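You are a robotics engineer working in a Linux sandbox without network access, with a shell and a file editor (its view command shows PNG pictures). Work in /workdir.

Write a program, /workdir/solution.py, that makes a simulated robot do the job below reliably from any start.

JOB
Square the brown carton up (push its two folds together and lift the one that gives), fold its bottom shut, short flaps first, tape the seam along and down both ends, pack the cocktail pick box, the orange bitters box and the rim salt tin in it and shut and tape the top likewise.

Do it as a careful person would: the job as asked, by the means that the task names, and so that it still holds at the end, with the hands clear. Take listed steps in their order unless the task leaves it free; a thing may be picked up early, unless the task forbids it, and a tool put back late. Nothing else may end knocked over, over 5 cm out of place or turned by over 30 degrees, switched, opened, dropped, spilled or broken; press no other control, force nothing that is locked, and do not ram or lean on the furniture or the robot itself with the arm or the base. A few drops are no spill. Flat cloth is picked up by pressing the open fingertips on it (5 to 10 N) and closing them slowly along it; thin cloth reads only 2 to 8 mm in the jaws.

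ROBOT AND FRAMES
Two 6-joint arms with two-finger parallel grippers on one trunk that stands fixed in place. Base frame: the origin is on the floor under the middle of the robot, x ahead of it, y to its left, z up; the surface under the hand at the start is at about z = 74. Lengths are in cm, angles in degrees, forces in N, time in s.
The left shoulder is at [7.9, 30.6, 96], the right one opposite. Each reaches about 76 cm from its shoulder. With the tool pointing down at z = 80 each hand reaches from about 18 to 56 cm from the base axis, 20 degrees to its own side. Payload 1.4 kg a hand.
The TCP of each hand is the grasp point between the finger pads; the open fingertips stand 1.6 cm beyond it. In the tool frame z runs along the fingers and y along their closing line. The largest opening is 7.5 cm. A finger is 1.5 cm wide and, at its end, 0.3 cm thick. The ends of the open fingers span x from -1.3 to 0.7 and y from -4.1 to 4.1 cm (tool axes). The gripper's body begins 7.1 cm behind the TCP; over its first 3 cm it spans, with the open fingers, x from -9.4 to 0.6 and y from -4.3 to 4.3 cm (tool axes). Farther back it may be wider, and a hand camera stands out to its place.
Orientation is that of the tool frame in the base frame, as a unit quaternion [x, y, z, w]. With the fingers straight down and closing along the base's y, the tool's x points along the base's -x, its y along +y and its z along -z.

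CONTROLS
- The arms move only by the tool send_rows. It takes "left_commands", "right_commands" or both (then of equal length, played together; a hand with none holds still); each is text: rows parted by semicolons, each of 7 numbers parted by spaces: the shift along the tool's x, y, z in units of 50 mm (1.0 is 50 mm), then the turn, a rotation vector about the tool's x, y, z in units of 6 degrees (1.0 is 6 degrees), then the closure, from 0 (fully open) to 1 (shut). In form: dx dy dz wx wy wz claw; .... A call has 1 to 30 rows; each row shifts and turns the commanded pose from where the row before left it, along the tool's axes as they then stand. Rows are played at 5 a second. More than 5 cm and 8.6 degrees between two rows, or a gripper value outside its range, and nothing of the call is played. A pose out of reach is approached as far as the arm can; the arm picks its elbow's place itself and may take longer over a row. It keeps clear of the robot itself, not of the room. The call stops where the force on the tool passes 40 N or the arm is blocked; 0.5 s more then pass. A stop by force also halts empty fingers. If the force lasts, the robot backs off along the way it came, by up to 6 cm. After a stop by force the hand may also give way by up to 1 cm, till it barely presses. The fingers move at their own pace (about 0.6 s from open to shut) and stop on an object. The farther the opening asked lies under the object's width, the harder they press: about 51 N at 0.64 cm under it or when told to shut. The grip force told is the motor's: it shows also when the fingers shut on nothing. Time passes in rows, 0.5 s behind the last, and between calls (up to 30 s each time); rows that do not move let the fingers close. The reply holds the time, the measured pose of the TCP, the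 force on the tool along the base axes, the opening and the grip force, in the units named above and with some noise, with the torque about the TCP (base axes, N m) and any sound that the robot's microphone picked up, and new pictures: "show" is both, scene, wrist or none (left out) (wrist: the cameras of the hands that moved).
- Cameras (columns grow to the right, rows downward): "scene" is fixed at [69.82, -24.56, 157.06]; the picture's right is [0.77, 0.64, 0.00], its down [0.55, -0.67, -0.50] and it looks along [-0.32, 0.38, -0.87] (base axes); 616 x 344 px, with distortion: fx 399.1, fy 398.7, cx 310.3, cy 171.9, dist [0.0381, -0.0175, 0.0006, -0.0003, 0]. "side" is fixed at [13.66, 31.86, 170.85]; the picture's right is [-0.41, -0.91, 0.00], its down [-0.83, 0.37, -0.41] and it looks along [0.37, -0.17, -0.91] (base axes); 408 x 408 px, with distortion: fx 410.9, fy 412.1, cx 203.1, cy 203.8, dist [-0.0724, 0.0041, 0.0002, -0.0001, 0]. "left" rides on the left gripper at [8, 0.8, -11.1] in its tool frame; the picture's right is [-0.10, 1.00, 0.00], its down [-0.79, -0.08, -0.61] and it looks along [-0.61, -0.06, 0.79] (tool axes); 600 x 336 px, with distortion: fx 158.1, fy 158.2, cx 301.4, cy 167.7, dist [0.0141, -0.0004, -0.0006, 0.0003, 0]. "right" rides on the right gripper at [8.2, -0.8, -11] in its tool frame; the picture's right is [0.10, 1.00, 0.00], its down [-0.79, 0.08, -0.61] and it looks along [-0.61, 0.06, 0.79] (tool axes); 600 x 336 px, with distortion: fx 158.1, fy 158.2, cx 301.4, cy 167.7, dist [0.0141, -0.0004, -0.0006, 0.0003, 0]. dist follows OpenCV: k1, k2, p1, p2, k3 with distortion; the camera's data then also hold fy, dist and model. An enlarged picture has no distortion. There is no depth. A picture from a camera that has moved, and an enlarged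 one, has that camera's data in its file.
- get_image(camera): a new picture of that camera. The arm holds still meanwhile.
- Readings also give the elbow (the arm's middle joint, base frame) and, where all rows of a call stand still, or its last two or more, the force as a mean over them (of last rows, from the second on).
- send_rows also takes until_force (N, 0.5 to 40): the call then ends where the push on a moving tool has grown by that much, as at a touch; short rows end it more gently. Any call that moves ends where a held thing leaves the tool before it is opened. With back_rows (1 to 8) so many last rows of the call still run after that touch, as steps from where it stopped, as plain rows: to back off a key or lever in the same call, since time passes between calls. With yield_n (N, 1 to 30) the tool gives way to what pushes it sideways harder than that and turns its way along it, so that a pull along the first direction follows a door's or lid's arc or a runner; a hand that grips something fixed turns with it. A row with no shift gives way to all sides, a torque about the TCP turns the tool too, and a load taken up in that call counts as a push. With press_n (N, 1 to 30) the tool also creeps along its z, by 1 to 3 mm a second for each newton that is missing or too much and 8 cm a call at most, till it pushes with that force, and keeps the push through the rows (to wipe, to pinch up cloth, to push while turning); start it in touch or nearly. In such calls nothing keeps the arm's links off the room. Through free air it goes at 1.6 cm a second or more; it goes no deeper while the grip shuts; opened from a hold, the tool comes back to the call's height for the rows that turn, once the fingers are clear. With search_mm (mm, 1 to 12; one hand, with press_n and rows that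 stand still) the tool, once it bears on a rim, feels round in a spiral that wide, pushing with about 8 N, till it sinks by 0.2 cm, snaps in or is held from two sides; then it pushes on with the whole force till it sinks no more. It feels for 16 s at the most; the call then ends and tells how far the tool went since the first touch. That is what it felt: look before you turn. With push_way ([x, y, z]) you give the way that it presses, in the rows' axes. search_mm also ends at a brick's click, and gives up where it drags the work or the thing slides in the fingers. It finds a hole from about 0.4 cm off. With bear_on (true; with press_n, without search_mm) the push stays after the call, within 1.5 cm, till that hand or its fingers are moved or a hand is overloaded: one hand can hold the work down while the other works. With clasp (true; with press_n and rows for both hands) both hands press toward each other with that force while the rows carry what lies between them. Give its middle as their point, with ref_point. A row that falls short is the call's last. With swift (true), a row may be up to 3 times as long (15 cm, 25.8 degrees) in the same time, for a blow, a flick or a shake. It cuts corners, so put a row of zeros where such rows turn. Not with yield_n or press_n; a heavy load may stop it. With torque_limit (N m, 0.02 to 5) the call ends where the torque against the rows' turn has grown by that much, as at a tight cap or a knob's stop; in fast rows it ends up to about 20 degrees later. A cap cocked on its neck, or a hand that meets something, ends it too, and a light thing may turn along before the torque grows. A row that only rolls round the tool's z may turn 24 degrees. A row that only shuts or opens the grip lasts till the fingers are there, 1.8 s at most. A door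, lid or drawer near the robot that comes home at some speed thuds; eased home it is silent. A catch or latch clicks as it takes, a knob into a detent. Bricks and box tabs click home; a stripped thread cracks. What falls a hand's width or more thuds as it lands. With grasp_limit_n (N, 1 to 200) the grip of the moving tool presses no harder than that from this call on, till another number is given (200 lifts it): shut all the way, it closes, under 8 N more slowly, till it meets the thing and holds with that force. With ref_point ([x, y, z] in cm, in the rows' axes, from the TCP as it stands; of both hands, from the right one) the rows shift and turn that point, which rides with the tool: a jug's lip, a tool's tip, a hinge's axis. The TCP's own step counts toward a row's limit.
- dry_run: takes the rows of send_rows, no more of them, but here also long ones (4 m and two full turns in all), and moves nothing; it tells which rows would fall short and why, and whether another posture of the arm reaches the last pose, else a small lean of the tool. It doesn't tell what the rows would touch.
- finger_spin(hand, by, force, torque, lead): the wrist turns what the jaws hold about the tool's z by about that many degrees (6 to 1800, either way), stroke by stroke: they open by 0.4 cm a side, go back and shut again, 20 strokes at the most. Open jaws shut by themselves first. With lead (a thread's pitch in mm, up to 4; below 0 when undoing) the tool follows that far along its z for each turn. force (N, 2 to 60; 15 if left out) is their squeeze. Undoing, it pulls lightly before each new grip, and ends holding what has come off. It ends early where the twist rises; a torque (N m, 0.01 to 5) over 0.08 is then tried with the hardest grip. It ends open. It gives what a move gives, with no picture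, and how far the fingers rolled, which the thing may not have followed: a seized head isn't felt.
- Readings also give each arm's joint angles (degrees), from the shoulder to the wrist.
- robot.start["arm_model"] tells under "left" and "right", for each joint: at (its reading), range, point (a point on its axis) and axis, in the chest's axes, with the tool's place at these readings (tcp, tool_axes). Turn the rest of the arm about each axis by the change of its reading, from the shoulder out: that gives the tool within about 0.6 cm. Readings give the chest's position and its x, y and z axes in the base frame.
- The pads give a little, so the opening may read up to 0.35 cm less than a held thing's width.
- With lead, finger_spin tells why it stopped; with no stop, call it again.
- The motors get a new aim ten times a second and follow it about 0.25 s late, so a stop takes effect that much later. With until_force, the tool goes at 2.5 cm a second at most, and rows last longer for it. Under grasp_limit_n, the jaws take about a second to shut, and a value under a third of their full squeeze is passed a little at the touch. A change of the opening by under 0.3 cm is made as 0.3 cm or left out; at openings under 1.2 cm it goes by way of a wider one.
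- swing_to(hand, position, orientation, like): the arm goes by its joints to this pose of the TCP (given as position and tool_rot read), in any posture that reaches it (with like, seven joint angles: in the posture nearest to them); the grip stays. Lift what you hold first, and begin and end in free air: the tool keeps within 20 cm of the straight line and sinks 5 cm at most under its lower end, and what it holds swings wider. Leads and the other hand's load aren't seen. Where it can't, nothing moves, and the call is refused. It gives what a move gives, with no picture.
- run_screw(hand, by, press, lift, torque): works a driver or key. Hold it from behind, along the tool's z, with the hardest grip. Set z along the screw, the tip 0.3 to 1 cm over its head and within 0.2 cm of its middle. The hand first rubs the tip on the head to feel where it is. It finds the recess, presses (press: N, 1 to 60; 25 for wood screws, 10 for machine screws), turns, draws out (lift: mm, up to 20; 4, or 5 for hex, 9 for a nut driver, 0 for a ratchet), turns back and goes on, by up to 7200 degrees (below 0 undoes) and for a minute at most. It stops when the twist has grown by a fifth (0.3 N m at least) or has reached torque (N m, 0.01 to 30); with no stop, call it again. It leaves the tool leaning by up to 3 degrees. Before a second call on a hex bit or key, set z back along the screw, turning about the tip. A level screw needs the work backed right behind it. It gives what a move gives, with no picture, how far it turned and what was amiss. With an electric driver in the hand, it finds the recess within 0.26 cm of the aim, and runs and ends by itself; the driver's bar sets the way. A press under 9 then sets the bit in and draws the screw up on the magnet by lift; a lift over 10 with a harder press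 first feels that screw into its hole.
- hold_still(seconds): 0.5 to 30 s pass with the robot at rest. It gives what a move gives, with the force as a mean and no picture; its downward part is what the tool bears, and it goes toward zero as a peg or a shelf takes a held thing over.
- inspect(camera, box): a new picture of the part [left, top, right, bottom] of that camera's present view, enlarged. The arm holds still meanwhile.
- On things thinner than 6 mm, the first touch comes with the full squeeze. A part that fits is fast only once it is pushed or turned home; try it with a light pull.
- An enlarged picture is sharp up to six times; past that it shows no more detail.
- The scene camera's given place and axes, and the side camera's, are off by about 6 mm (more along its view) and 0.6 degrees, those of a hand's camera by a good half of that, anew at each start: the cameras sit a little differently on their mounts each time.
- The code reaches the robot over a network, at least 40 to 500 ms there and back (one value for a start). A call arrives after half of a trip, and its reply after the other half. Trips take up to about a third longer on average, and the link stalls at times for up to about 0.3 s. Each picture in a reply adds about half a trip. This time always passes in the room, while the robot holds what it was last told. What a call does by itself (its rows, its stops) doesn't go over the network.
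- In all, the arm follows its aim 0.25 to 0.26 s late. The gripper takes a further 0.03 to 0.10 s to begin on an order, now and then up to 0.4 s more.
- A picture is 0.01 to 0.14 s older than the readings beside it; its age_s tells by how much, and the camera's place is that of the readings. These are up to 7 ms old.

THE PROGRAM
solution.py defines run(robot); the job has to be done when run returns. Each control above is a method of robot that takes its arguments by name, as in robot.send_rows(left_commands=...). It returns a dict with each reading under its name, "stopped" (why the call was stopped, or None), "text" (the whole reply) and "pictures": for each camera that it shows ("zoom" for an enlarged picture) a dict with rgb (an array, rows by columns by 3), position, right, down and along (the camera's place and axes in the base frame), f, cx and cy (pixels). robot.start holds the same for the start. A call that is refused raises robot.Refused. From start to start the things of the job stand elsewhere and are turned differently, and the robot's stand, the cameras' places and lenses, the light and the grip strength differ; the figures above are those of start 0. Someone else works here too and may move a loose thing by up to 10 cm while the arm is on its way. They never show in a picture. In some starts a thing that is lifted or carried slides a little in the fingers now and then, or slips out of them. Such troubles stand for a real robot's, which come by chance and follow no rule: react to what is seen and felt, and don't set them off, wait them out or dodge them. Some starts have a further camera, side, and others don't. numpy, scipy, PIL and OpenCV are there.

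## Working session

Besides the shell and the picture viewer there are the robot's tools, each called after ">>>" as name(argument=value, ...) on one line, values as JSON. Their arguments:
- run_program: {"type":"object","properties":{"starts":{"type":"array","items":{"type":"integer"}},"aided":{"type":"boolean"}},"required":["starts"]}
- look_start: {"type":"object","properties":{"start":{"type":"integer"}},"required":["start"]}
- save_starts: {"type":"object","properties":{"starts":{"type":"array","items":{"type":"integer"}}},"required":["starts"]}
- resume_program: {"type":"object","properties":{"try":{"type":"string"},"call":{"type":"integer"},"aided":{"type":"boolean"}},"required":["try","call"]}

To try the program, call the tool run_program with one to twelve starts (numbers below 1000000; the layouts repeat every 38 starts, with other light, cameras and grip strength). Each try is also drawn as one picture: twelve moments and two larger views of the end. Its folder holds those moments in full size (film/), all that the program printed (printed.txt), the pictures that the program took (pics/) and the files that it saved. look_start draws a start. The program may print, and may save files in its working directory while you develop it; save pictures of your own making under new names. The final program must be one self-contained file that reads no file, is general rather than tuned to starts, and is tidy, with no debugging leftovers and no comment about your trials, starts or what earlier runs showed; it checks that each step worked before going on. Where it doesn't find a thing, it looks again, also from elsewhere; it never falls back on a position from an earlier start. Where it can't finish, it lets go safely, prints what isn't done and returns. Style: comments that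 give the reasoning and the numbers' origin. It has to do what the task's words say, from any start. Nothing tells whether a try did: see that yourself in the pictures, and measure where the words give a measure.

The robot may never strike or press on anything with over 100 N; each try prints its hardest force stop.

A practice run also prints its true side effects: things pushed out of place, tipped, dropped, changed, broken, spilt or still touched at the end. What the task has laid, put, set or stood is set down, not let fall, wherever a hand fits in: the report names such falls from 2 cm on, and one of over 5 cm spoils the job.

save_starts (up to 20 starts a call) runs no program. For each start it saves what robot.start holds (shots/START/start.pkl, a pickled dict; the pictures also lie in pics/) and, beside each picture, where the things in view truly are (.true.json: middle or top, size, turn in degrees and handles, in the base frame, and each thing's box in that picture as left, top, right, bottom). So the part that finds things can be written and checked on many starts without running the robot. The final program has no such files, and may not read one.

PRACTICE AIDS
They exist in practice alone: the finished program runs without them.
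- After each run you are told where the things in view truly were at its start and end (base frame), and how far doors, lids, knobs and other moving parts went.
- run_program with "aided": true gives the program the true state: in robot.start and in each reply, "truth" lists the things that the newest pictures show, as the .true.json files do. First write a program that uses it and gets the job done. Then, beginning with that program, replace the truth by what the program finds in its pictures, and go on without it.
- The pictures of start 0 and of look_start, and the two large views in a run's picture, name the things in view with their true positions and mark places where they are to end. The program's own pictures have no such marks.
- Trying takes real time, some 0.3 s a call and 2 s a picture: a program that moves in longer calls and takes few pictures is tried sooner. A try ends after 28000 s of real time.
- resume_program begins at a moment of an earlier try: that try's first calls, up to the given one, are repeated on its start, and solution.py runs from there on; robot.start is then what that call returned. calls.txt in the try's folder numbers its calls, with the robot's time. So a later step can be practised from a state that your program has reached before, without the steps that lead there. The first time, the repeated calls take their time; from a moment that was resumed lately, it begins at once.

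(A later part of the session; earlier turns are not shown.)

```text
truly, at the start (base frame, cm): brown carton middle [40.5, 10.0, 74.2], turned -93.0 degrees; cocktail pick box middle [59.5, 37.2, 76.0], turned 57.0 degrees; brown carton inside top [36.0, 10.2, 81.8], turned -93.0 degrees; orange bitters box middle [51.9, 42.0, 76.9], turned 57.0 degrees; rim salt tin middle [67.3, 32.2, 76.8], turned 57.0 degrees; brown carton back bottom flap middle [30.8, -4.5, 75.1], turned to 0.0 degrees (shut 90.0, open 0.0); brown carton right bottom flap middle [31.0, -7.5, 74.4], turned to -0.0 degrees (shut 90.0, open 0.0); brown carton back wall middle [39.6, -5.0, 75.1], turned to 178.0 degrees (shut 90.0, open 0.0); brown carton front bottom flap middle [31.6, 10.5, 74.2], turned to 0.0 degrees (shut 90.0, open 0.0); brown carton right wall middle [39.4, -8.0, 74.4], turned to 2.0 degrees (shut 90.0, open 0.0); brown carton left bottom flap middle [32.2, 13.5, 74.8], turned to 0.0 degrees (shut 90.0, open 0.0); brown carton left wall middle [40.7, 13.0, 74.8], turned to 2.0 degrees (shut 90.0, open 0.0); brown carton back top flap middle [48.5, -5.5, 75.1], turned to 0.0 degrees (shut 90.0, open 0.0); brown carton right top flap middle [47.9, -8.5, 74.4], turned to -0.0 degrees (shut 90.0, open 0.0); brown carton front top flap middle [49.4, 9.5, 74.2], turned to 0.0 degrees (shut 90.0, open 0.0); gift board middle [59.9, 36.9, 74.4], turned 57.0 degrees
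truly, at the end (base frame, cm): brown carton middle [43.7, -0.6, 79.2], turned 156.0 degrees; brown carton right top flap middle [40.6, 8.9, 83.9], turned to 90.0 degrees (shut 90.0, open 0.0); brown carton right wall middle [37.2, 10.6, 79.2], turned to 92.1 degrees (shut 90.0, open 0.0); brown carton back top flap middle [48.8, 9.7, 84.3], turned to 90.3 degrees (shut 90.0, open 0.0); brown carton front top flap middle [45.2, 2.9, 84.3], turned to 90.3 degrees (shut 90.0, open 0.0); brown carton back wall middle [50.3, 13.2, 79.2], turned to 87.9 degrees (shut 90.0, open 0.0); brown carton left top flap middle [53.4, 3.7, 83.9], turned to 90.0 degrees (shut 90.0, open 0.0); red tape gun middle [45.8, -33.7, 77.8], turned 2.0 degrees; brown carton left wall middle [56.8, 2.0, 79.2], turned to 92.1 degrees (shut 90.0, open 0.0); tape gun board middle [46.5, -33.8, 74.4], turned -88.0 degrees
truly, parts that move: brown carton back bottom flap turns from 90 (shut) to 0 (open) degrees: 0 at the start, 0 to 90.4 on the way, 90 at the end; brown carton right bottom flap turns from 90 (shut) to 0 (open) degrees: -0 at the start, -0 to 153.7 on the way, 89.7 at the end; brown carton back wall turns from 90 (shut) to 0 (open) degrees: 178 at the start, 45 to 178 on the way, 87.9 at the end; brown carton front bottom flap turns from 90 (shut) to 0 (open) degrees: 0 at the start, 0 to 90.4 on the way, 90 at the end; brown carton right wall turns from 90 (shut) to 0 (open) degrees: 2 at the start, 2 to 135 on the way, 92.1 at the end; brown carton left bottom flap turns from 90 (shut) to 0 (open) degrees: 0 at the start, 0 to 153.9 on the way, 89.7 at the end; brown carton left wall turns from 90 (shut) to 0 (open) degrees: 2 at the start, 2 to 135 on the way, 92.1 at the end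; brown carton back top flap turns from 90 (shut) to 0 (open) degrees: 0 at the start, 0 to 90.3 on the way, 90.3 at the end

start 227: the program ran to its end; ended at 5070 s after 2085 calls; force stops 0; side effects: tape gun is still touched; picture: runs/090_start227/film.png
truly, at the start (base frame, cm): brown carton middle [40.3, 11.5, 74.2], turned -85.0 degrees; cocktail pick box middle [54.3, 41.6, 76.0], turned -30.0 degrees; brown carton inside top [35.8, 11.1, 81.8], turned -85.0 degrees; orange bitters box middle [58.8, 49.4, 76.9], turned -30.0 degrees; rim salt tin middle [49.6, 33.6, 76.8], turned -30.0 degrees; brown carton back bottom flap middle [32.7, -4.2, 75.1], turned to 0.0 degrees (shut 90.0, open 0.0); brown carton front bottom flap middle [31.4, 10.7, 74.2], turned to 0.0 degrees (shut 90.0, open 0.0); brown carton left bottom flap middle [31.5, 13.8, 74.8], turned to 0.0 degrees (shut 90.0, open 0.0); brown carton back wall middle [41.5, -3.5, 75.1], turned to 178.0 degrees (shut 90.0, open 0.0); brown carton left wall middle [40.0, 14.5, 74.8], turned to 2.0 degrees (shut 90.0, open 0.0); brown carton back top flap middle [50.4, -2.7, 75.1], turned to 0.0 degrees (shut 90.0, open 0.0); brown carton front top flap middle [49.1, 12.2, 74.2], turned to 0.0 degrees (shut 90.0, open 0.0); brown carton left top flap middle [48.5, 15.2, 74.8], turned to 0.0 degrees (shut 90.0, open 0.0); gift board middle [54.0, 41.2, 74.4], turned -30.0 degrees; red tape gun middle [43.5, -30.8, 77.8], turned -15.0 degrees; tape gun board middle [43.8, -31.2, 74.4], turned -105.0 degrees
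truly, at the end (base frame, cm): brown carton middle [51.7, 11.0, 79.2], turned -36.0 degrees; red tape gun middle [31.0, -13.4, 96.0], turned -141.0 degrees; brown carton back top flap middle [45.2, 1.5, 84.3], turned to 90.3 degrees (shut 90.0, open 0.0); brown carton back wall middle [43.0, -1.6, 79.2], turned to 91.8 degrees (shut 90.0, open 0.0); brown carton left top flap middle [41.9, 8.9, 83.9], turned to 90.0 degrees (shut 90.0, open 0.0); brown carton right top flap middle [52.8, 0.5, 83.9], turned to 90.0 degrees (shut 90.0, open 0.0); brown carton front top flap middle [49.5, 7.9, 84.3], turned to 90.3 degrees (shut 90.0, open 0.0); brown carton left wall middle [38.7, 11.0, 79.2], turned to 88.2 degrees (shut 90.0, open 0.0); brown carton right wall middle [55.9, -1.7, 79.2], turned to 88.2 degrees (shut 90.0, open 0.0); brown carton right bottom flap middle [52.8, 0.5, 74.5], turned to 89.7 degrees (shut 90.0, open 0.0); tape gun board middle [44.6, -29.8, 74.4], turned -99.0 degrees; brown carton front bottom flap middle [49.5, 7.9, 74.2], turned to 90.0 degrees (shut 90.0, open 0.0); gift board middle [54.0, 41.2, 74.4], turned -30.0 degrees
truly, parts that move: brown carton back bottom flap turns from 90 (shut) to 0 (open) degrees: 0 at the start, 0 to 90.4 on the way, 90 at the end; brown carton front bottom flap turns from 90 (shut) to 0 (open) degrees: 0 at the start, 0 to 90.4 on the way, 90 at the end; brown carton left bottom flap turns from 90 (shut) to 0 (open) degrees: 0 at the start, 0 to 154.4 on the way, 89.7 at the end; brown carton back wall turns from 90 (shut) to 0 (open) degrees: 178 at the start, 45 to 178 on the way, 91.8 at the end; brown carton left wall turns from 90 (shut) to 0 (open) degrees: 2 at the start, 2 to 135 on the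 way, 88.2 at the end; brown carton back top flap turns from 90 (shut) to 0 (open) degrees: 0 at the start, -0.7 to 90.3 on the way, 90.3 at the end; brown carton front top flap turns from 90 (shut) to 0 (open) degrees: 0 at the start, 0 to 90.4 on the way, 90.3 at the end; brown carton left top flap turns from 90 (shut) to 0 (open) degrees: 0 at the start, 0 to 117.7 on the way, 90 at the end

start 193: the program ran to its end; ended at 1929 s after 942 calls; force stops 0; side effects: none; picture: runs/090_start193/film.png
truly, at the start (base frame, cm): cocktail pick box middle [58.7, -1.2, 76.0], turned -112.0 degrees; brown carton inside top [32.2, -12.7, 81.8], turned -139.0 degrees; orange bitters box middle [67.0, -4.6, 76.9], turned -112.0 degrees; rim salt tin middle [50.0, 2.2, 76.8], turned -112.0 degrees; brown carton back wall middle [23.8, -25.9, 75.1], turned to 178.0 degrees (shut 90.0, open 0.0); brown carton back top flap middle [29.6, -32.6, 75.1], turned to 0.0 degrees (shut 90.0, open 0.0); brown carton left bottom flap middle [31.8, -7.7, 74.8], turned to 0.0 degrees (shut 90.0, open 0.0); brown carton front top flap middle [40.9, -22.8, 74.2], turned to 0.0 degrees (shut 90.0, open 0.0); brown carton left wall middle [37.4, -14.1, 74.8], turned to 2.0 degrees (shut 90.0, open 0.0); brown carton back bottom flap middle [18.0, -19.2, 75.1], turned to 0.0 degrees (shut 90.0, open 0.0); brown carton left top flap middle [42.9, -20.5, 74.8], turned to 0.0 degrees (shut 90.0, open 0.0); brown carton front bottom flap middle [29.3, -9.4, 74.2], turned to 0.0 degrees (shut 90.0, open 0.0); gift board middle [58.2, -1.1, 74.4], turned -112.0 degrees; red tape gun middle [8.6, -52.9, 77.8], turned -30.0 degrees; carton leaflet middle [56.0,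 -53.5, 87.3], turned -131.0 degrees; tape gun board middle [8.8, -53.4, 74.4], turned -120.0 degrees
truly, at the end (base frame, cm): brown carton middle [44.1, -10.2, 79.2], turned -65.0 degrees; brown carton back top flap middle [33.9, -15.6, 84.3], turned to 90.2 degrees (shut 90.0, open 0.0); brown carton right top flap middle [40.0, -20.0, 83.9], turned to 90.0 degrees (shut 90.0, open 0.0); brown carton left top flap middle [34.5, -7.4, 83.9], turned to 90.0 degrees (shut 90.0, open 0.0); brown carton front top flap middle [40.6, -11.8, 84.3], turned to 90.3 degrees (shut 90.0, open 0.0); brown carton back wall middle [30.4, -17.2, 79.2], turned to 92.5 degrees (shut 90.0, open 0.0); brown carton right wall middle [41.7, -23.4, 79.2], turned to 87.5 degrees (shut 90.0, open 0.0); brown carton left wall middle [32.8, -4.0, 79.2], turned to 87.5 degrees (shut 90.0, open 0.0); brown carton left bottom flap middle [34.5, -7.4, 74.5], turned to 89.7 degrees (shut 90.0, open 0.0)
truly, parts that move: brown carton back wall turns from 90 (shut) to 0 (open) degrees: 178 at the start, 45 to 178 on the way, 92.5 at the end; brown carton back top flap turns from 90 (shut) to 0 (open) degrees: 0 at the start, 0 to 90.3 on the way, 90.2 at the end; brown carton left bottom flap turns from 90 (shut) to 0 (open) degrees: 0 at the start, -3.3 to 154.5 on the way, 89.7 at the end; brown carton front top flap turns from 90 (shut) to 0 (open) degrees: 0 at the start, 0 to 90.3 on the way, 90.3 at the end; brown carton left wall turns from 90 (shut) to 0 (open) degrees: 2 at the start, 2 to 135 on the way, 87.5 at the end; brown carton back bottom flap turns from 90 (shut) to 0 (open) degrees: 0 at the start, -0.3 to 90.4 on the way, 90 at the end; brown carton left top flap turns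 from 90 (shut) to 0 (open) degrees: 0 at the start, -1.1 to 149 on the way, 90 at the end; brown carton front bottom flap turns from 90 (shut) to 0 (open) degrees: 0 at the start, 0 to 90.4 on the way, 90 at the end
```

```bash
cd /workdir/dev; for s in 217 219 227 216; do echo == $s; grep -nE "MISHAP|hub|Stopped|touched" ../runs/090_start$s/printed.txt | cut -c1-190 | head -16; done; grep -h "hub" ../runs/090_*/printed.txt | awk '{print $NF}' | tr '\n' ' '; cat hook.py
```

```text
== 217
== 219
== 227
== 216


# ================= dev hook
import pickle, base64, traceback, time as _time, sys as _sys, io as _io
np.set_printoptions(precision=1, suppress=True, linewidth=2200)
_LOG = []
class Spy:
    def __init__(s, robot, n=0):
        s.r, s.n, s.start, s.Refused, s.truth, s.now, s.calls = robot, n, robot.start, robot.Refused, {}, {}, []
        s.take(robot.start)
    def take(s, r):
        s.now = {t['name']: t for t in r.get('truth', [])}; s.truth.update(s.now)
    def __getattr__(s, k):
        f = getattr(s.r, k)
        def g(**kw):
            s.n += 1
            r = f(**kw); s.take(r)
            s.calls.append((s.n, k, {a: b for a, b in r.items() if a not in ('pictures', 'text')}))
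            if r.get('heard'): note('   heard', r['heard'])
            return r
        return g
def note(*a):
    _LOG.append('%d ' % SPY.n + ' '.join('%.2f' % x if isinstance(x, float) else str(x) for x in a))
def ctruth():
    T = SPY.now
    a = lambda k: '%d' % round(T['brown carton ' + k]['now']) if 'brown carton ' + k in T else '-'
    c = T.get('brown carton', {})
    return ' '.join(str(x) for x in ['|C', *c.get('centre', []), 'y', c.get('yaw'), 't', c.get('tilt'), 'W', a('left wall'), 'b', *[a(k + ' bottom flap') for k in ('left', 'right', 'front', 'back')], 't', *[a(k + ' top flap') for k in ('left', 'right', 'front', 'back')]])
class _P(pickle.Pickler):
    def persistent_id(s, o):
        if isinstance(o, Spy): return 'SPY'
        if isinstance(o, type) and globals().get(o.__name__) is o and o.__module__ == __name__: return o.__name__
class _U(pickle.Unpickler):
    def persistent_load(s, k): return globals()[k]
def dumps(o):
    b = _io.BytesIO(); _P(b).dump(o); return b.getvalue()
def loads(b): return _U(_io.BytesIO(b)).load()
def checkpoint(bench, name):
    note('== checkpoint', name); open(f'cp_{name}_{SPY.n}.pkl', 'wb').write(dumps(bench))
def zoom(bench, cam, P, half):
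    v = bench.rig.view(cam); u, w = v.project(np.array(P, float)); r = half * v.focus[0] / norm(P - place(v.eye)); H, W = v.rgb.shape[:2]
    SPY.inspect(camera=cam, box=[int(max(u - r, 0)), int(max(w - r, 0)), int(min(u + r, W)), int(min(w + r, H))])
VIEWS = []
_view = Rig.view
def view_(s, *a, **k):
    v = _view(s, *a, **k); v.raw = np.uint8(v.rgb.clip(0, 255)); v.call = SPY.n; v.truth = dict(SPY.now); w = View.__new__(View); w.__dict__.update(v.__dict__, rgb=None, chroma=None); VIEWS.append(w); return v
Rig.view = view_
def run(robot):
    global SPY
    SPY = Spy(robot, CALL)
    try:
        if STATE:
            bench = loads(base64.b64decode(STATE))
            for o, k, v in ((bench, 'held', {}), (bench, 'packed', {}), (bench, 'homes', {}), (bench.rig, 'borne', {h: [] for h in HANDS})): o.__dict__.setdefault(k, v)
        else:
            bench = Bench(Rig(SPY))
        main(bench)
    except Exception:
        note('FAIL', ' < '.join('%s:%d' % (f.name, f.lineno) for f in traceback.extract_tb(_sys.exc_info()[2])[:0:-1]), repr(_sys.exc_info()[1]))
    finally:
        for v in VIEWS: v.rgb = cv2.imencode('.png', v.raw)[1]; v.chroma = v.raw = None
        open('views.pkl', 'wb').write(dumps(VIEWS)); open('end.pkl', 'wb').write(dumps(bench))
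        open('log.txt', 'w').write('\n'.join(_LOG) + '\n'); pickle.dump((SPY.calls, SPY.truth), open('calls.pkl', 'wb'))
def cerr(frame, opening):
    T = SPY.now; W = np.array([place(frame @ wall_frame(i, opening)) for i in range(4)]); out = []
    for k in ('brown carton', 'brown carton back wall', 'brown carton left wall', 'brown carton right wall'):
        if k in T: d = W - T[k]['centre']; out.append(d[norm(d).argmin()])
    return 'err %s %.1f ' % (np.mean(out, 0), norm(np.array(out)).max()) + ctruth() if out else ''
def trace(bench, plans, a, b, every=1, frame=None, speed=5):
    for i in range(a, b, every):
        j = min(i + every, b); bench.play(plans, STEPS[i:j], speed)
        R = (bench.poses[CARTON] if frame is None else frame)[:3, :3]
        note(j - 1, *[(at(bench.rig.tool(p.hand), p.stroke.touch) - at(p.frames[j - 1] @ p.tools[j - 1], p.stroke.touch)) @ R for p in plans], ctruth())
def terr(name, t):
    T = SPY.now.get('red tape gun' if name == TAPE_GUN else name) or SPY.now.get(name)
    return 'err %s %.1f' % (place(t) - T['centre'], wrap(2 * (heading(t) - T.get('yaw', 0))) / 2) if T else ''
_position = position
def position(bench, planning):
    open(f'cp_at{SPY.n}_{SPY.n}.pkl', 'wb').write(dumps(bench)); return _position(bench, planning)
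def fine(bench, plans, a, n, frame=None):
    """from step a-1 to a in n parts"""
    K = bench.poses[CARTON]
    for s in np.linspace(0, 1, n + 1)[1:]:
        mix = lambda t: t[a - 1] * (1 - s) + t[a] * s
        bench.rig.move({p.hand: [mix(bench.postures(p))] for p in plans}, 5, {p.hand: [(p.stroke.touch, p.frames[a][:3, :3] @ mix(p.stroke.forces))] for p in plans}, {p.hand: mix(p.stroke.widths) for p in plans})
        note(*[at(inv(K) @ bench.rig.tool(p.hand), p.stroke.touch) for p in plans], ctruth())
def where():
    return ' < '.join('%s:%d' % (f.name, f.lineno) for f in traceback.extract_tb(_sys.exc_info()[2])[:0:-1])
def job(bench, a=0, b=99):
    rig = bench.rig; t0 = _time.time()
    if FROM:
        rig.reply = SPY.start; a = bench.__dict__.get('stage', a)
    for i, (what, step) in list(enumerate(JOB))[a:b]:
        bench.stage = i; open(f'cp_s{i}_{SPY.n}.pkl', 'wb').write(dumps(bench)); note(f'== s{i}', what, '%.0fs' % (_time.time() - t0), 'cpu %.0f' % _time.process_time())
        if mishap := persist(bench, step):
            note('GAVE UP', what, mishap); break
    else: note('DONE %.0fs' % (_time.time() - t0))
    bench.draw_back()
    for c in bench.rig.seats: zoom(bench, c, place(bench.poses[CARTON]), 17)
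```

```bash
cd /workdir/dev; for s in 217 219 227 216; do echo == $s; grep -E "MISHAP|hub|GAVE|touched|DONE" ../runs/090_start$s/log.txt | cut -c1-190 | head -14; done; for f in ../runs/090_*/log.txt; do echo -n "${f:17:3}: "; grep -h "hub" $f | awk '{print $NF}' | tr '\n' ' '; grep -E "^[0-9]+ == s" $f | tail -1; done; tail -3 ../runs/090_start220/calls.txt | cut -c1-200; ls -la --time-style=full-iso ../runs/090_start220/ | tail -22 | cut -c30-100
```

```text
== 217
304 hub 7.00
346 hub 7.40
658 hub 7.60
674 MISHAP Blocked('row 1 (row 1: the arm would meet the other arm; short by 0.4 cm and 2.0 degrees)') drive:807 < move:788 < play:1086 < round_edge:2338 < lay_strip:2385 < tape_seam:2475
674 MISHAP Trouble('the right arm finds no free way') go:1013 < set_down:2159 < empty_hands:2174
674 MISHAP Trouble('the right arm finds no free way') go:1013 < set_down:2159 < empty_hands:2174
674 MISHAP Trouble('the right arm finds no free way') go:1013 < set_down:2159 < empty_hands:2174
674 MISHAP Trouble('the right arm finds no free way') go:1013 < set_down:2159 < empty_hands:2174
674 MISHAP Trouble('the right arm finds no free way') go:1013 < set_down:2159 < empty_hands:2174
674 GAVE UP tape the top the right arm finds no free way
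== 219
278 hub 7.60
315 hub 7.60
644 hub 7.60
657 MISHAP Blocked('row 6 (row 6: the arm would meet the other arm; short by 0.7 cm and 1.0 degrees)') drive:807 < move:788 < play:1086 < lay_strip:2384 < tape_seam:2475
657 MISHAP Trouble('the right arm finds no free way') go:1013 < set_down:2159 < empty_hands:2174
657 MISHAP Trouble('the right arm finds no free way') go:1013 < set_down:2159 < empty_hands:2174
657 MISHAP Trouble('the right arm finds no free way') go:1013 < set_down:2159 < empty_hands:2174
657 MISHAP Trouble('the right arm finds no free way') go:1013 < set_down:2159 < empty_hands:2174
657 MISHAP Trouble('the right arm finds no free way') go:1013 < set_down:2159 < empty_hands:2174
657 GAVE UP tape the top the right arm finds no free way
== 227
287 hub 8.00
454 touched down [-0.2 -0.3 -1.1] [-0.8 -0.9  0.9]
499 MISHAP Blocked('stopped in row 8 (left hand): the held thing left the tool; the commanded pose is now the measured one') drive:807 < move:788 < take:2134 < lower_in:2555 < put_in:2577
675 hub 8.20
757 hub 8.00
839 hub 8.00
858 MISHAP Trouble('the tape does not stick') tape_seam:2483
879 hub 8.00
968 hub 8.00
1052 hub 8.00
1117 MISHAP Trouble('the tape does not stick') tape_seam:2483
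1141 hub 7.60
1225 hub 8.00
1308 hub 8.00
== 216
289 hub 7.60
375 hub 7.40
706 hub 7.40
758 DONE 2613s
193: 7.60 7.40 895 == s10 put the tape gun back 2570s cpu 192
216: 7.60 7.40 7.40 739 == s10 put the tape gun back 2576s cpu 221
217: 7.00 7.40 7.60 618 == s9 tape the top 1404s cpu 134
218: 7.80 7.80 832 == s10 put the tape gun back 2485s cpu 217
219: 7.60 7.60 7.60 611 == s9 tape the top 2229s cpu 334
221: 7.40 7.40 625 == s10 put the tape gun back 2209s cpu 187
222: 7.60 7.60 7.40 729 == s10 put the tape gun back 2383s cpu 180
223: 7.60 7.60 656 == s10 put the tape gun back 1569s cpu 154
224: 7.60 7.40 746 == s10 put the tape gun back 2428s cpu 212
226: 7.60 7.60 7.60 772 == s10 put the tape gun back 2426s cpu 174
227: 8.00 8.20 8.00 8.00 8.00 8.00 8.00 7.60 8.00 8.00 8.00 8.00 8.00 7.80 7.20 7.60 7.40 5.80 639 == s9 tape the top 1552s cpu 113
724 1382.9 s send_rows
725 1384.7 s send_rows
726 1391.0 s send_rows
26474 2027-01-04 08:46:58.657664144 +0000 cp_at535_535.pkl
26475 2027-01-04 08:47:44.826738382 +0000 cp_at562_562.pkl
26376 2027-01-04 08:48:27.493001694 +0000 cp_at586_586.pkl
26435 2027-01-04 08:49:10.449330849 +0000 cp_at610_610.pkl
26056 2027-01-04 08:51:47.006748597 +0000 cp_at671_671.pkl
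25932 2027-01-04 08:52:42.904787609 +0000 cp_at700_700.pkl
25774 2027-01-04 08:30:34.148540879 +0000 cp_at96_96.pkl
60188 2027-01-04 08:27:41.002687607 +0000 cp_s0_0.pkl
25577 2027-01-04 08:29:35.536260826 +0000 cp_s1_63.pkl
25774 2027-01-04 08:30:34.147178508 +0000 cp_s2_96.pkl
25778 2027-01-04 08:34:27.439512282 +0000 cp_s3_233.pkl
25902 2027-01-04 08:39:39.535291140 +0000 cp_s4_324.pkl
25998 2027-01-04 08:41:13.990721898 +0000 cp_s5_381.pkl
26001 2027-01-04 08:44:12.704009105 +0000 cp_s6_441.pkl
26167 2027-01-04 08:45:32.346732795 +0000 cp_s7_484.pkl
26507 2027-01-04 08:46:16.409936846 +0000 cp_s8_511.pkl
26435 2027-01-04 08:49:10.443546065 +0000 cp_s9_610.pkl
 4096 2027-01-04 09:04:01.674779584 +0000 film
20765 1970-01-01 00:00:00.000000000 +0000 film.png
20480 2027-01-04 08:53:20.585592580 +0000 pics
    0 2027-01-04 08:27:40.590059570 +0000 printed.txt
34948 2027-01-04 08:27:40.275897656 +0000 solution.py
```

```bash
cd /workdir; cat src/f_rig.py; sed -n 30,76p src/e_paths.py
```

```text
# ---------------------------------------------------------------- the robot

class Blocked(Trouble):
    """A move was cut short."""


class Rig:
    """The robot, commanded by true postures and by the forces that its hands are to exert."""

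    def __init__(self, robot):
        self.robot, self.reply, self.heard = robot, robot.start, ""
        self.arms = {hand: Arm(hand, FAULTS) for hand in HANDS}
        self.seats = {camera: np.zeros(6) for camera in ("scene", "side") if camera in robot.start["pictures"]}
        self.width = {hand: WIDE for hand in HANDS}
        self.command, self.aim, self.borne = {}, {}, {hand: [] for hand in HANDS}
        self.take_up()
        self.doubtful = set()

    def read(self, hand):
        """The motors' angles."""
        turn = Rotation.from_quat(self.reply[hand + "_tool_rot"]).as_matrix()
        return Arm(hand).joints(pose(self.reply[hand + "_position"], turn))

    def posture(self, hand):
        return self.read(hand) + self.arms[hand].misreading(self.read(hand))

    def tool(self, hand):
        return self.arms[hand].tool(self.posture(hand))

    def opening(self, hand):
        return self.reply[hand + "_width"]

    def force(self, hand):
        return vec(*self.reply[hand + "_ft_force"])

    def take_up(self, hands=HANDS):
        """After a stop, the robot's commanded pose is where the hand is."""
        for hand in hands:
            self.command[hand], self.aim[hand] = self.read(hand), self.posture(hand)

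    def mend_command(self, hand):
        """A hand that rests off its aim in free air shows that a stop has left its command elsewhere."""
        miss = inv(self.arms[hand].tool(self.aim[hand])) @ self.tool(hand)
        if norm(place(miss)) < .4 and norm(rotvec(miss)) < 3:
            self.doubtful.discard(hand)
        if hand in self.doubtful:
            note('mend', hand, place(miss), rotvec(miss))
            self.command[hand] = self.command[hand] + self.posture(hand) - self.aim[hand]
            self.move({hand: [self.aim[hand]]})

    def recalibrate(self, faults, seats):
        self.arms, self.seats = {hand: Arm(hand, faults[hand]) for hand in HANDS}, seats
        self.aim = {hand: self.posture(hand) for hand in HANDS}

    def view(self, camera, reply=None):
        picture = (reply or self.robot.get_image(camera=camera))["pictures"][camera]
        stance = {hand: (self.read(hand), self.opening(hand)) for hand in HANDS}
        return View(camera, picture, stance).settle(self.arms, self.seats)

    def move(self, paths, speed=8., loads=None, widths=None, rest=1, **options):
        """Take the hands through their postures in step, at up to speed cm/s, then rest for some rows.

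        loads gives a hand's (point on the tool, force) pairs, and widths its opening; forces and
        openings may differ from posture to posture. The soft joints are led by what they will give.
        """
        orders = {}
        for hand, q in paths.items():
            arm, q = self.arms[hand], np.array(q)
            torques = arm.torques(q, [(6, *load) for load in (loads or {}).get(hand, []) + self.borne[hand]])
            motors = np.clip(q - arm.misreading(q) + torques * (SOFTNESS + arm.flex), LOW + 1, HIGH - 1)
            order = np.column_stack([motors, np.zeros(len(q)) + (widths or {}).get(hand, self.width[hand])])
            orders[hand] = np.vstack([order] + rest * [order[-1]])
        self.drive(orders, speed, options)
        self.aim.update({hand: np.array(q[-1]) for hand, q in paths.items()})

    def drive(self, orders, speed, options):
        """Play tables of the motors' angles and the jaws' opening."""
        orders = paced({hand: np.vstack([[*self.command[hand], self.width[hand]], order]) for hand, order in orders.items()}, speed)
        for hand, order in orders.items():
            self.command[hand], self.width[hand] = order[-1, :6], order[-1, 6]
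        for done in range(0, max(map(len, orders.values())) - 1, 30):
            text = {hand + "_commands": ";".join(" ".join(f"{v:.6f}" for v in row) for row in rows_of(hand, order[done:done + 31]))
                    for hand, order in orders.items()}
            if reason := self.send(**text, **options):
                self.take_up(orders)
                if "left the tool" in reason and not any(self.borne[hand] for hand in orders if f"{hand} hand" in reason):
                    # Card that merely slides between the fingers counts as lost, too.
                    done += int(re.search(r"\d+|$", reason)[0] or 1)
                    self.drive({hand: order[done:] for hand, order in orders.items()}, speed, options)
                    return
                self.doubtful.update(orders)
                raise Blocked(reason)

    def send(self, **arguments):
        """Returns why the call was cut short, if it was."""
        try:
            self.reply = self.robot.send_rows(**arguments)
        except self.robot.Refused as refusal:
            return str(refusal)
        self.heard += str(self.reply.get("heard", ""))
        return " ".join(str(value) for key, value in self.reply.items() if value and (key == "stopped" or "out of reach" in key))


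def rows_of(hand, order):
    tools = Arm(hand).tool(order[:, :6])
    steps = inv(tools[:-1]) @ tools[1:]
    return np.column_stack([place(steps) / 5, rotvec(steps) / 6, np.clip(1 - order[1:, 6] / WIDE, 0, 1)])


def paced(orders, speed):
    """The orders, cut into rows of a fifth of a second at that speed, none longer than the robot allows (5 cm, 8.6 degrees)."""
    effort = 0
    for hand, order in orders.items():
        # A degree at the shoulder moves the hand by about 0.6 cm, one at the wrist by about 0.3 cm.
        swing = norm(np.diff(order, axis=0) * (.6, .6, .45, .35, .35, .3, 0))
        effort = np.maximum(effort, np.maximum(swing, 5 * norm(rows_of(hand, order)[:, :3])))
    counts = np.ceil(effort * 5 / speed + 1e-6)
    times = np.concatenate([[0]] + [k + np.arange(1, n + 1) / n for k, n in enumerate(counts)])
    while True:
        cut = {hand: np.column_stack([np.interp(times, range(len(order)), column) for column in order.T]) for hand, order in orders.items()}
        rows = np.array([rows_of(*item) for item in cut.items()])
        long = np.flatnonzero(((norm(rows[..., :3]) > .98) | (norm(rows[..., 3:6]) > 1.4)).any(0))
        if not len(long):
            return cut
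        times = np.insert(times, long + 1, (times[long] + times[long + 1]) / 2)

def stride(a, b, degrees=2.):
    return np.linspace(a, b, 2 + int(np.abs((b - a) * (1, 1, 1, .6, .6, .5)).max() / degrees))


def route(start, goal, room, wanted, random):
    """A list of postures from start to goal along which the gaps room(q) keep up to what is wanted.

    Two random trees are grown toward each other, and the path is then shortened.
    """
    ends = np.array([start, goal])
    at_ends = np.minimum(room(ends), wanted) - .15

    def free(a, b):
        """The part of the straight way from a to b that is free. Near a tight end, less room will do."""
        q = stride(a, b)
        need = np.minimum(wanted, (at_ends + .08 * np.maximum(norm(q[:, None] - ends) - 4, 0)[..., None]).min(1))
        blocked = np.flatnonzero((room(q) < need).any(1))
        return (q[max(blocked[0] - 2, 0)], False) if len(blocked) else (b, True)

    def grow(tree, target):
        branch = min(tree, key=lambda branch: norm(branch[-1] - target))
        reached, arrived = free(branch[-1], target)
        if arrived or norm(reached - branch[-1]) > 3:
            tree.append(branch + [reached])
        return arrived

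    trees = [[start]], [[goal]]
    for turn in range(500):
        mine, other = trees[::-1] if turn % 2 else trees
        if turn:
            near = mine[random.integers(len(mine))][-1]
            grow(mine, np.clip(near + random.normal(0, 25, 6) - (0, 10, 10, 0, 0, 0), LOW + 9, HIGH - 9))
        if grow(other, mine[-1][-1]):
            break
    else:
        return None
    path = trees[0][-1] + trees[1][-1][-2::-1]
    for _ in range(40 * (len(path) > 2)):
        if len(path) > 2:
            i, j = sorted(random.choice(len(path) - 1, 2, replace=False))
            a, b = [path[k] + random.random() * (path[k + 1] - path[k]) for k in (i, j)]
            if free(path[i], path[j + 1])[1]:
                path[i + 1:j + 1] = []
            elif free(a, b)[1]:
                path[i + 1:j + 1] = [a, b]
    return path
```

```bash
cd /workdir/dev; grep -E "heard|\[(False|True)|hub|tape it" ../runs/090_start227/log.txt | sed 's/np.//g; s/heard//; s/_//g' | cut -c1-60 | tr -s ' ' | tr '\n' ';' | cut -c1-2600; echo; cat V | head -30; cat t70.py
```

```text
279 tape it 0.99 ['left', 'right'];287 hub 8.00;290 rip;291 rip, rip;295 rip, rip, rip;296 rip, rip, rip;297 rip, rip, rip;299 rip;302 rip;304 rip;304 [True, True, True, True] [-0.2 0.3 0.7] |C 39.4 1.3 86;305 rip, snap;666 tape it 0.62 ['left', 'right'];675 hub 8.20;677 rip;679 snap, rip, rip;679 [False, False] [-1.3 0.2 0.5];680 snap;749 tape it 0.70 ['left', 'right'];757 hub 8.00;759 rip;761 snap, rip, rip;761 [False, False] [-1.4 0.3 0.6];762 snap;831 tape it 0.77 ['left', 'right'];839 hub 8.00;843 rip, rip;843 [False, True] [-1.6 0.6 0.7];844 snap;872 tape it 0.74 ['left', 'right'];879 hub 8.00;883 rip, rip;883 [False, False] [-3.8 4.6 4.4];884 rip, snap;959 tape it 0.71 ['left', 'right'];968 hub 8.00;972 rip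;972 [False, False] [-3.7 4.8 4.5];973 rip, snap;1043 tape it 0.87 ['left', 'right'];1052 hub 8.00;1056 rip;1056 [False, False] [-3.6 4.8 4.6];1057 rip, snap;1133 tape it 0.89 ['left', 'right'];1141 hub 7.60;1145 rip;1145 [False, False] [-3.5 4.9 4.6];1146 rip, snap;1216 tape it 0.91 ['left', 'right'];1225 hub 8.00;1229 rip;1229 [False, False] [-3.6 4.7 4.8];1230 rip, snap;1299 tape it 0.93 ['left', 'right'];1308 hub 8.00;1312 rip;1312 [False, False] [-3.6 4.8 4.6];1313 rip, snap;1389 tape it 0.88 ['left', 'right'];1397 hub 8.00;1401 rip;1401 [False, False] [-3.6 4.8 4.6];1402 rip, snap;1472 tape it 0.89 ['left', 'right'];1480 hub 8.00;1484 rip, rip;1484 [False, False] [-3.7 4.6 4.5];1485 rip, snap;1614 tape it 0.65 ['left', 'right'];1622 hub 8.00;1624 rip;1626 snap, rip;1626 [False, False] [-4. 4.3 4.7];1627 rip, snap;1724 tape it 0.64 ['left', 'right'];1732 hub 7.80;1736 rip, rip;1736 [False, False] [-4.1 4.2 4.8];1737 rip, snap;1817 tape it 0.88 ['left', 'right'];1827 hub 7.20;1831 rip;1831 [False, False] [-4.1 4. 4.8];1835 snap;1900 tape it 0.76 ['left', 'right'];1908 hub 7.60;1912 rip;1912 [False, False] [-4.3 4. 4.7];1913 rip, snap;1984 tape it 0.81 ['left', 'right'];1993 hub 7.40;1997 rip;1997 [False, False] [-4.2 4.1 4.7];1998 snap;2071 tape it 0.77 ['left', 'right'];2079 hub 5.80;

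#!/usr/bin/env python3
"""V run from to [half]: crops round the carton of the views taken in those calls"""
import sys;sys.path.insert(0,'/workdir/dev')
from lib import *
V=load(sys.argv[1]+'/views.pkl');R=[tuple(map(int,a.split('-'))) for a in sys.argv[2].split(',')];V=[v for v in V if any(r[0]<=v.call<=r[-1] for r in R)];ims=[];P=place(load(sys.argv[1]+'/'+min(glob.glob('/workdir/runs/'+sys.argv[1]+'/cp_*'),key=lambda f:(int(f[:-4].split('_')[-1])-R[0][0])%9999-1e4*('s0' in f)*-1).split('/')[-1]).poses[CARTON])
for v in V:
    v.rgb=cv2.imdecode(v.rgb,1).astype(np.float32);W=[t['centre'] for k,t in v.truth.items() if 'wall' in k or k=='brown carton']
    if W: P=np.mean(W,0)
    if os.environ.get('P'): P=np.array(eval(os.environ['P']))
    fixed=v.camera in('scene','side')
    if not fixed and len(sys.argv)<5: continue
    im=crop(v,P,float(sys.argv[3]),400) if fixed else cv2.resize(np.uint8(v.rgb[:,132:468]),(400,400));cv2.putText(im,'%d %s'%(v.call,v.camera),(3,15),0,.5,(255,255,0),1);ims.append(im)
save('p.png',grid(ims,min(len(ims),4)))
"""t70 run a b hand: readings per call"""
from lib import *
run,a,b_,h=sys.argv[1],int(sys.argv[2]),int(sys.argv[3]),sys.argv[4]
name=sys.argv[5] if len(sys.argv)>5 else 'tape gun'
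calls,_=pickle.load(open(f'/workdir/runs/{run}/calls.pkl','rb'));b=load(run+'/end.pkl')
np.set_printoptions(precision=1)
for n,k,r in calls:
    if a<=n<=b_ and k=='send_rows':
        b.rig.reply=r;T={t['name']:t for t in r.get('truth',[])};g=T.get(name) or T.get('red '+name) or {}
        print(n,place(b.rig.tool(h)),b.rig.tool(h)[:3,2],vec(*r[h+'_ft_force']),r[h+'_width'],r[h+'_gripper_force'],np.int32(b.rig.read(h)),g.get('centre'),g.get('yaw'),g.get('tilt'),(r.get('stopped') or '')[:30])
```

```bash
cd /workdir/dev; python3 t70.py 090_start227 675 681 right | cut -c1-200; python3 t70.py 090_start227 879 885 right | cut -c1-200; ./V 090_start227 686-694,850-858,2080-2085 17; ls ../runs/090_start227/pics | tail -3
```

```text
676 [ 63.8 -10.2  95.2] [ 0.6  0.8 -0. ] [-2.6 -0.9 -2.5] 2.19 52.8 [  7  43  97 -55  43  17] [64.1, -9.9, 90.5] 143.0 89 
677 [61.  -7.7 96.5] [ 0.6  0.8 -0. ] [ 1.7 -2.1 -5.7] 2.19 53.3 [ 10  38 103 -54  42  18] [61.4, -8.0, 91.8] 146.0 89 
678 [61.  -7.7 99.8] [ 0.6  0.8 -0. ] [ 4.7 -1.1 -5.6] 2.19 52.8 [ 10  34 101 -48  42  18] [61.4, -7.9, 95.1] 146.0 89 
679 [ 56.7  -4.3 102.1] [0.6 0.8 0. ] [ 2.4 -0.7  6.9] 2.19 53.4 [ 17  24 111 -51  33  17] [57.2, -4.5, 97.8] 139.0 90 
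680 [ 64.6 -10.7  96.5] [ 0.6  0.8 -0. ] [ 3.3  1.  -5.1] 2.19 53.0 [  7  43  95 -52  44  17] [64.9, -10.5, 91.8] 143.0 89 
681 [ 64.6 -10.7  96.5] [ 0.6  0.8 -0. ] [-0.9 -0.1 -4. ] 2.19 52.9 [  7  43  94 -52  44  16] [64.9, -10.5, 91.8] 144.0 89 
880 [ 65.2 -11.1  95.3] [ 0.7  0.8 -0. ] [-3.5 -0.6 -3.6] 2.19 53.0 [  7  44  94 -53  42  16] [65.7, -11.1, 91.0] 140.0 90 
881 [62.3 -8.3 96.5] [ 0.6  0.8 -0. ] [ 1.9 -2.3 -5.9] 2.19 53.1 [ 10  39 100 -53  42  19] [62.7, -8.5, 92.0] 143.0 89 
882 [62.3 -8.3 99.6] [ 0.6  0.8 -0. ] [ 1.4 -1.9 -6.3] 2.19 52.6 [ 10  36  97 -46  42  19] [62.8, -8.5, 95.1] 144.0 89 
883 [59.5 -6.4 99.2] [ 0.7  0.7 -0.1] [ 7.9 -4.3 -4.6] 2.19 53.5 [ 16  28 108 -45  29   6] [60.4, -7.6, 95.1] 165.0 86 
884 [ 66.  -11.5  96.6] [ 0.7  0.8 -0. ] [-4.5 -0.1 -3.4] 2.19 52.9 [  6  44  91 -51  43  16] [66.4, -11.1, 91.7] 132.0 92 
885 [ 66.  -11.5  96.7] [ 0.7  0.8 -0. ] [-3.8  0.3 -3.3] 2.19 52.9 [  6  44  91 -51  43  16] [66.4, -11.1, 91.7] 132.0 92 
990_right.png
999_scene.json
999_scene.png
```

View /workdir/view/p.png

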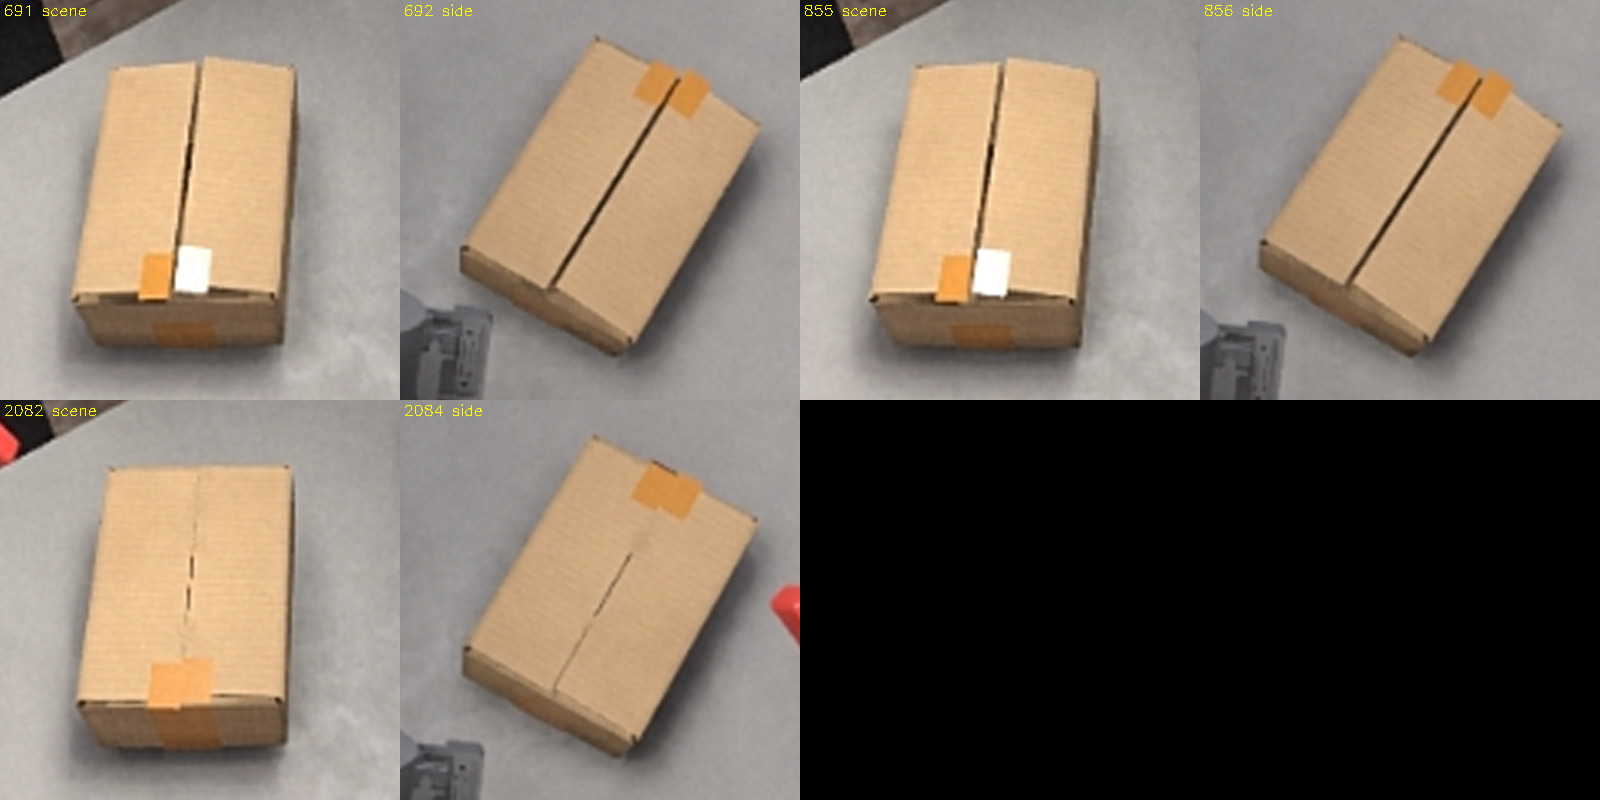

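```bash
cd /workdir; sed -n 112,135p src/c_things.py; grep -n "SOFTNESS =" -B3 -A3 src/b_arms.py
```

```text
                  for i in range(4)]
    return model


LYING = shift(0, 0, 7.5 + THICK) @ ry(-90)  # from the table under wall 0 to the carton's frame

# The tape gun as it lies on its side: x toward its nose, y toward the side of its blade.
ROLLER, ROLLER_RADIUS, HANDLE_Y = vec(14.05, -5.2, 0), 1.2, -1.7
HUB = shift(3.3, .75, 2.45)
GUN = [(Shape((6, 1.05, 1.4), RED), shift(-9.3, HANDLE_Y, 0)), (Shape((3.7, 3.7, .05), RED, True), HUB),
       (Shape((5.5, 5.5, 2.6), round_=True), shift(3.3, .75, -.25)),
       (Shape((ROLLER_RADIUS, ROLLER_RADIUS, 2.7), round_=True), pose(ROLLER)),
       (Shape((4, 1.9, 2.7)), shift(9.7, -2.1, 0) @ rz(-35))]
CARTON, TAPE_GUN, GUN_BOARD, GIFT_BOARD, LEAFLET = "carton", "tape gun", "tape gun board", "gift board", "leaflet"
PICKS, BITTERS, SALT = GOODS = ("cocktail pick box", "orange bitters box", "rim salt tin")
BOARD = .9
MODELS = {
    TAPE_GUN: GUN,
    GUN_BOARD: [(Shape((17, 8, BOARD / 2), CARD), pose())],
    GIFT_BOARD: [(Shape((8, 14, BOARD / 2), CARD), pose())],
    LEAFLET: [(Shape((.5, 22, 14.1)), shift(9.65 + 4.4 * side, 0, 13.2) @ ry(-20 * side)) for side in (-1, 1)],
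    PICKS: [(Shape((6, 2.25, 1.1), BLUE), pose())],
    BITTERS: [(Shape((5.5, 2, 2), ORANGE), pose())],
    SALT: [(Shape((2.9, 2.9, .5), round_=True), shift(0, 0, 1.35)), (Shape((2.72, 2.72, 1.35), GREEN, True), shift(0, 0, -.55)),
12-TOOL = shift(4.4, 0, 16.63)
13-TIP, WIDE = vec(0, 0, 1.6), 7.5
14-WEIGHTS = [(1, (0, 0, 13), 12.7), (2, (-6, 0, 12), 9.8), (3, (-3, 0, 5), 7.8), (5, (0, 0, 6), 8.8)]
15:SOFTNESS = np.degrees(1 / vec(260, 260, 260, 12, 12, 10))  # degrees that a motor gives per N m
16-
17-# What the motors' readings leave out, as usual value and spread: the joints' zeros, their
18-# flex per N m, the arm's seat on the trunk and the camera's on the hand.
```

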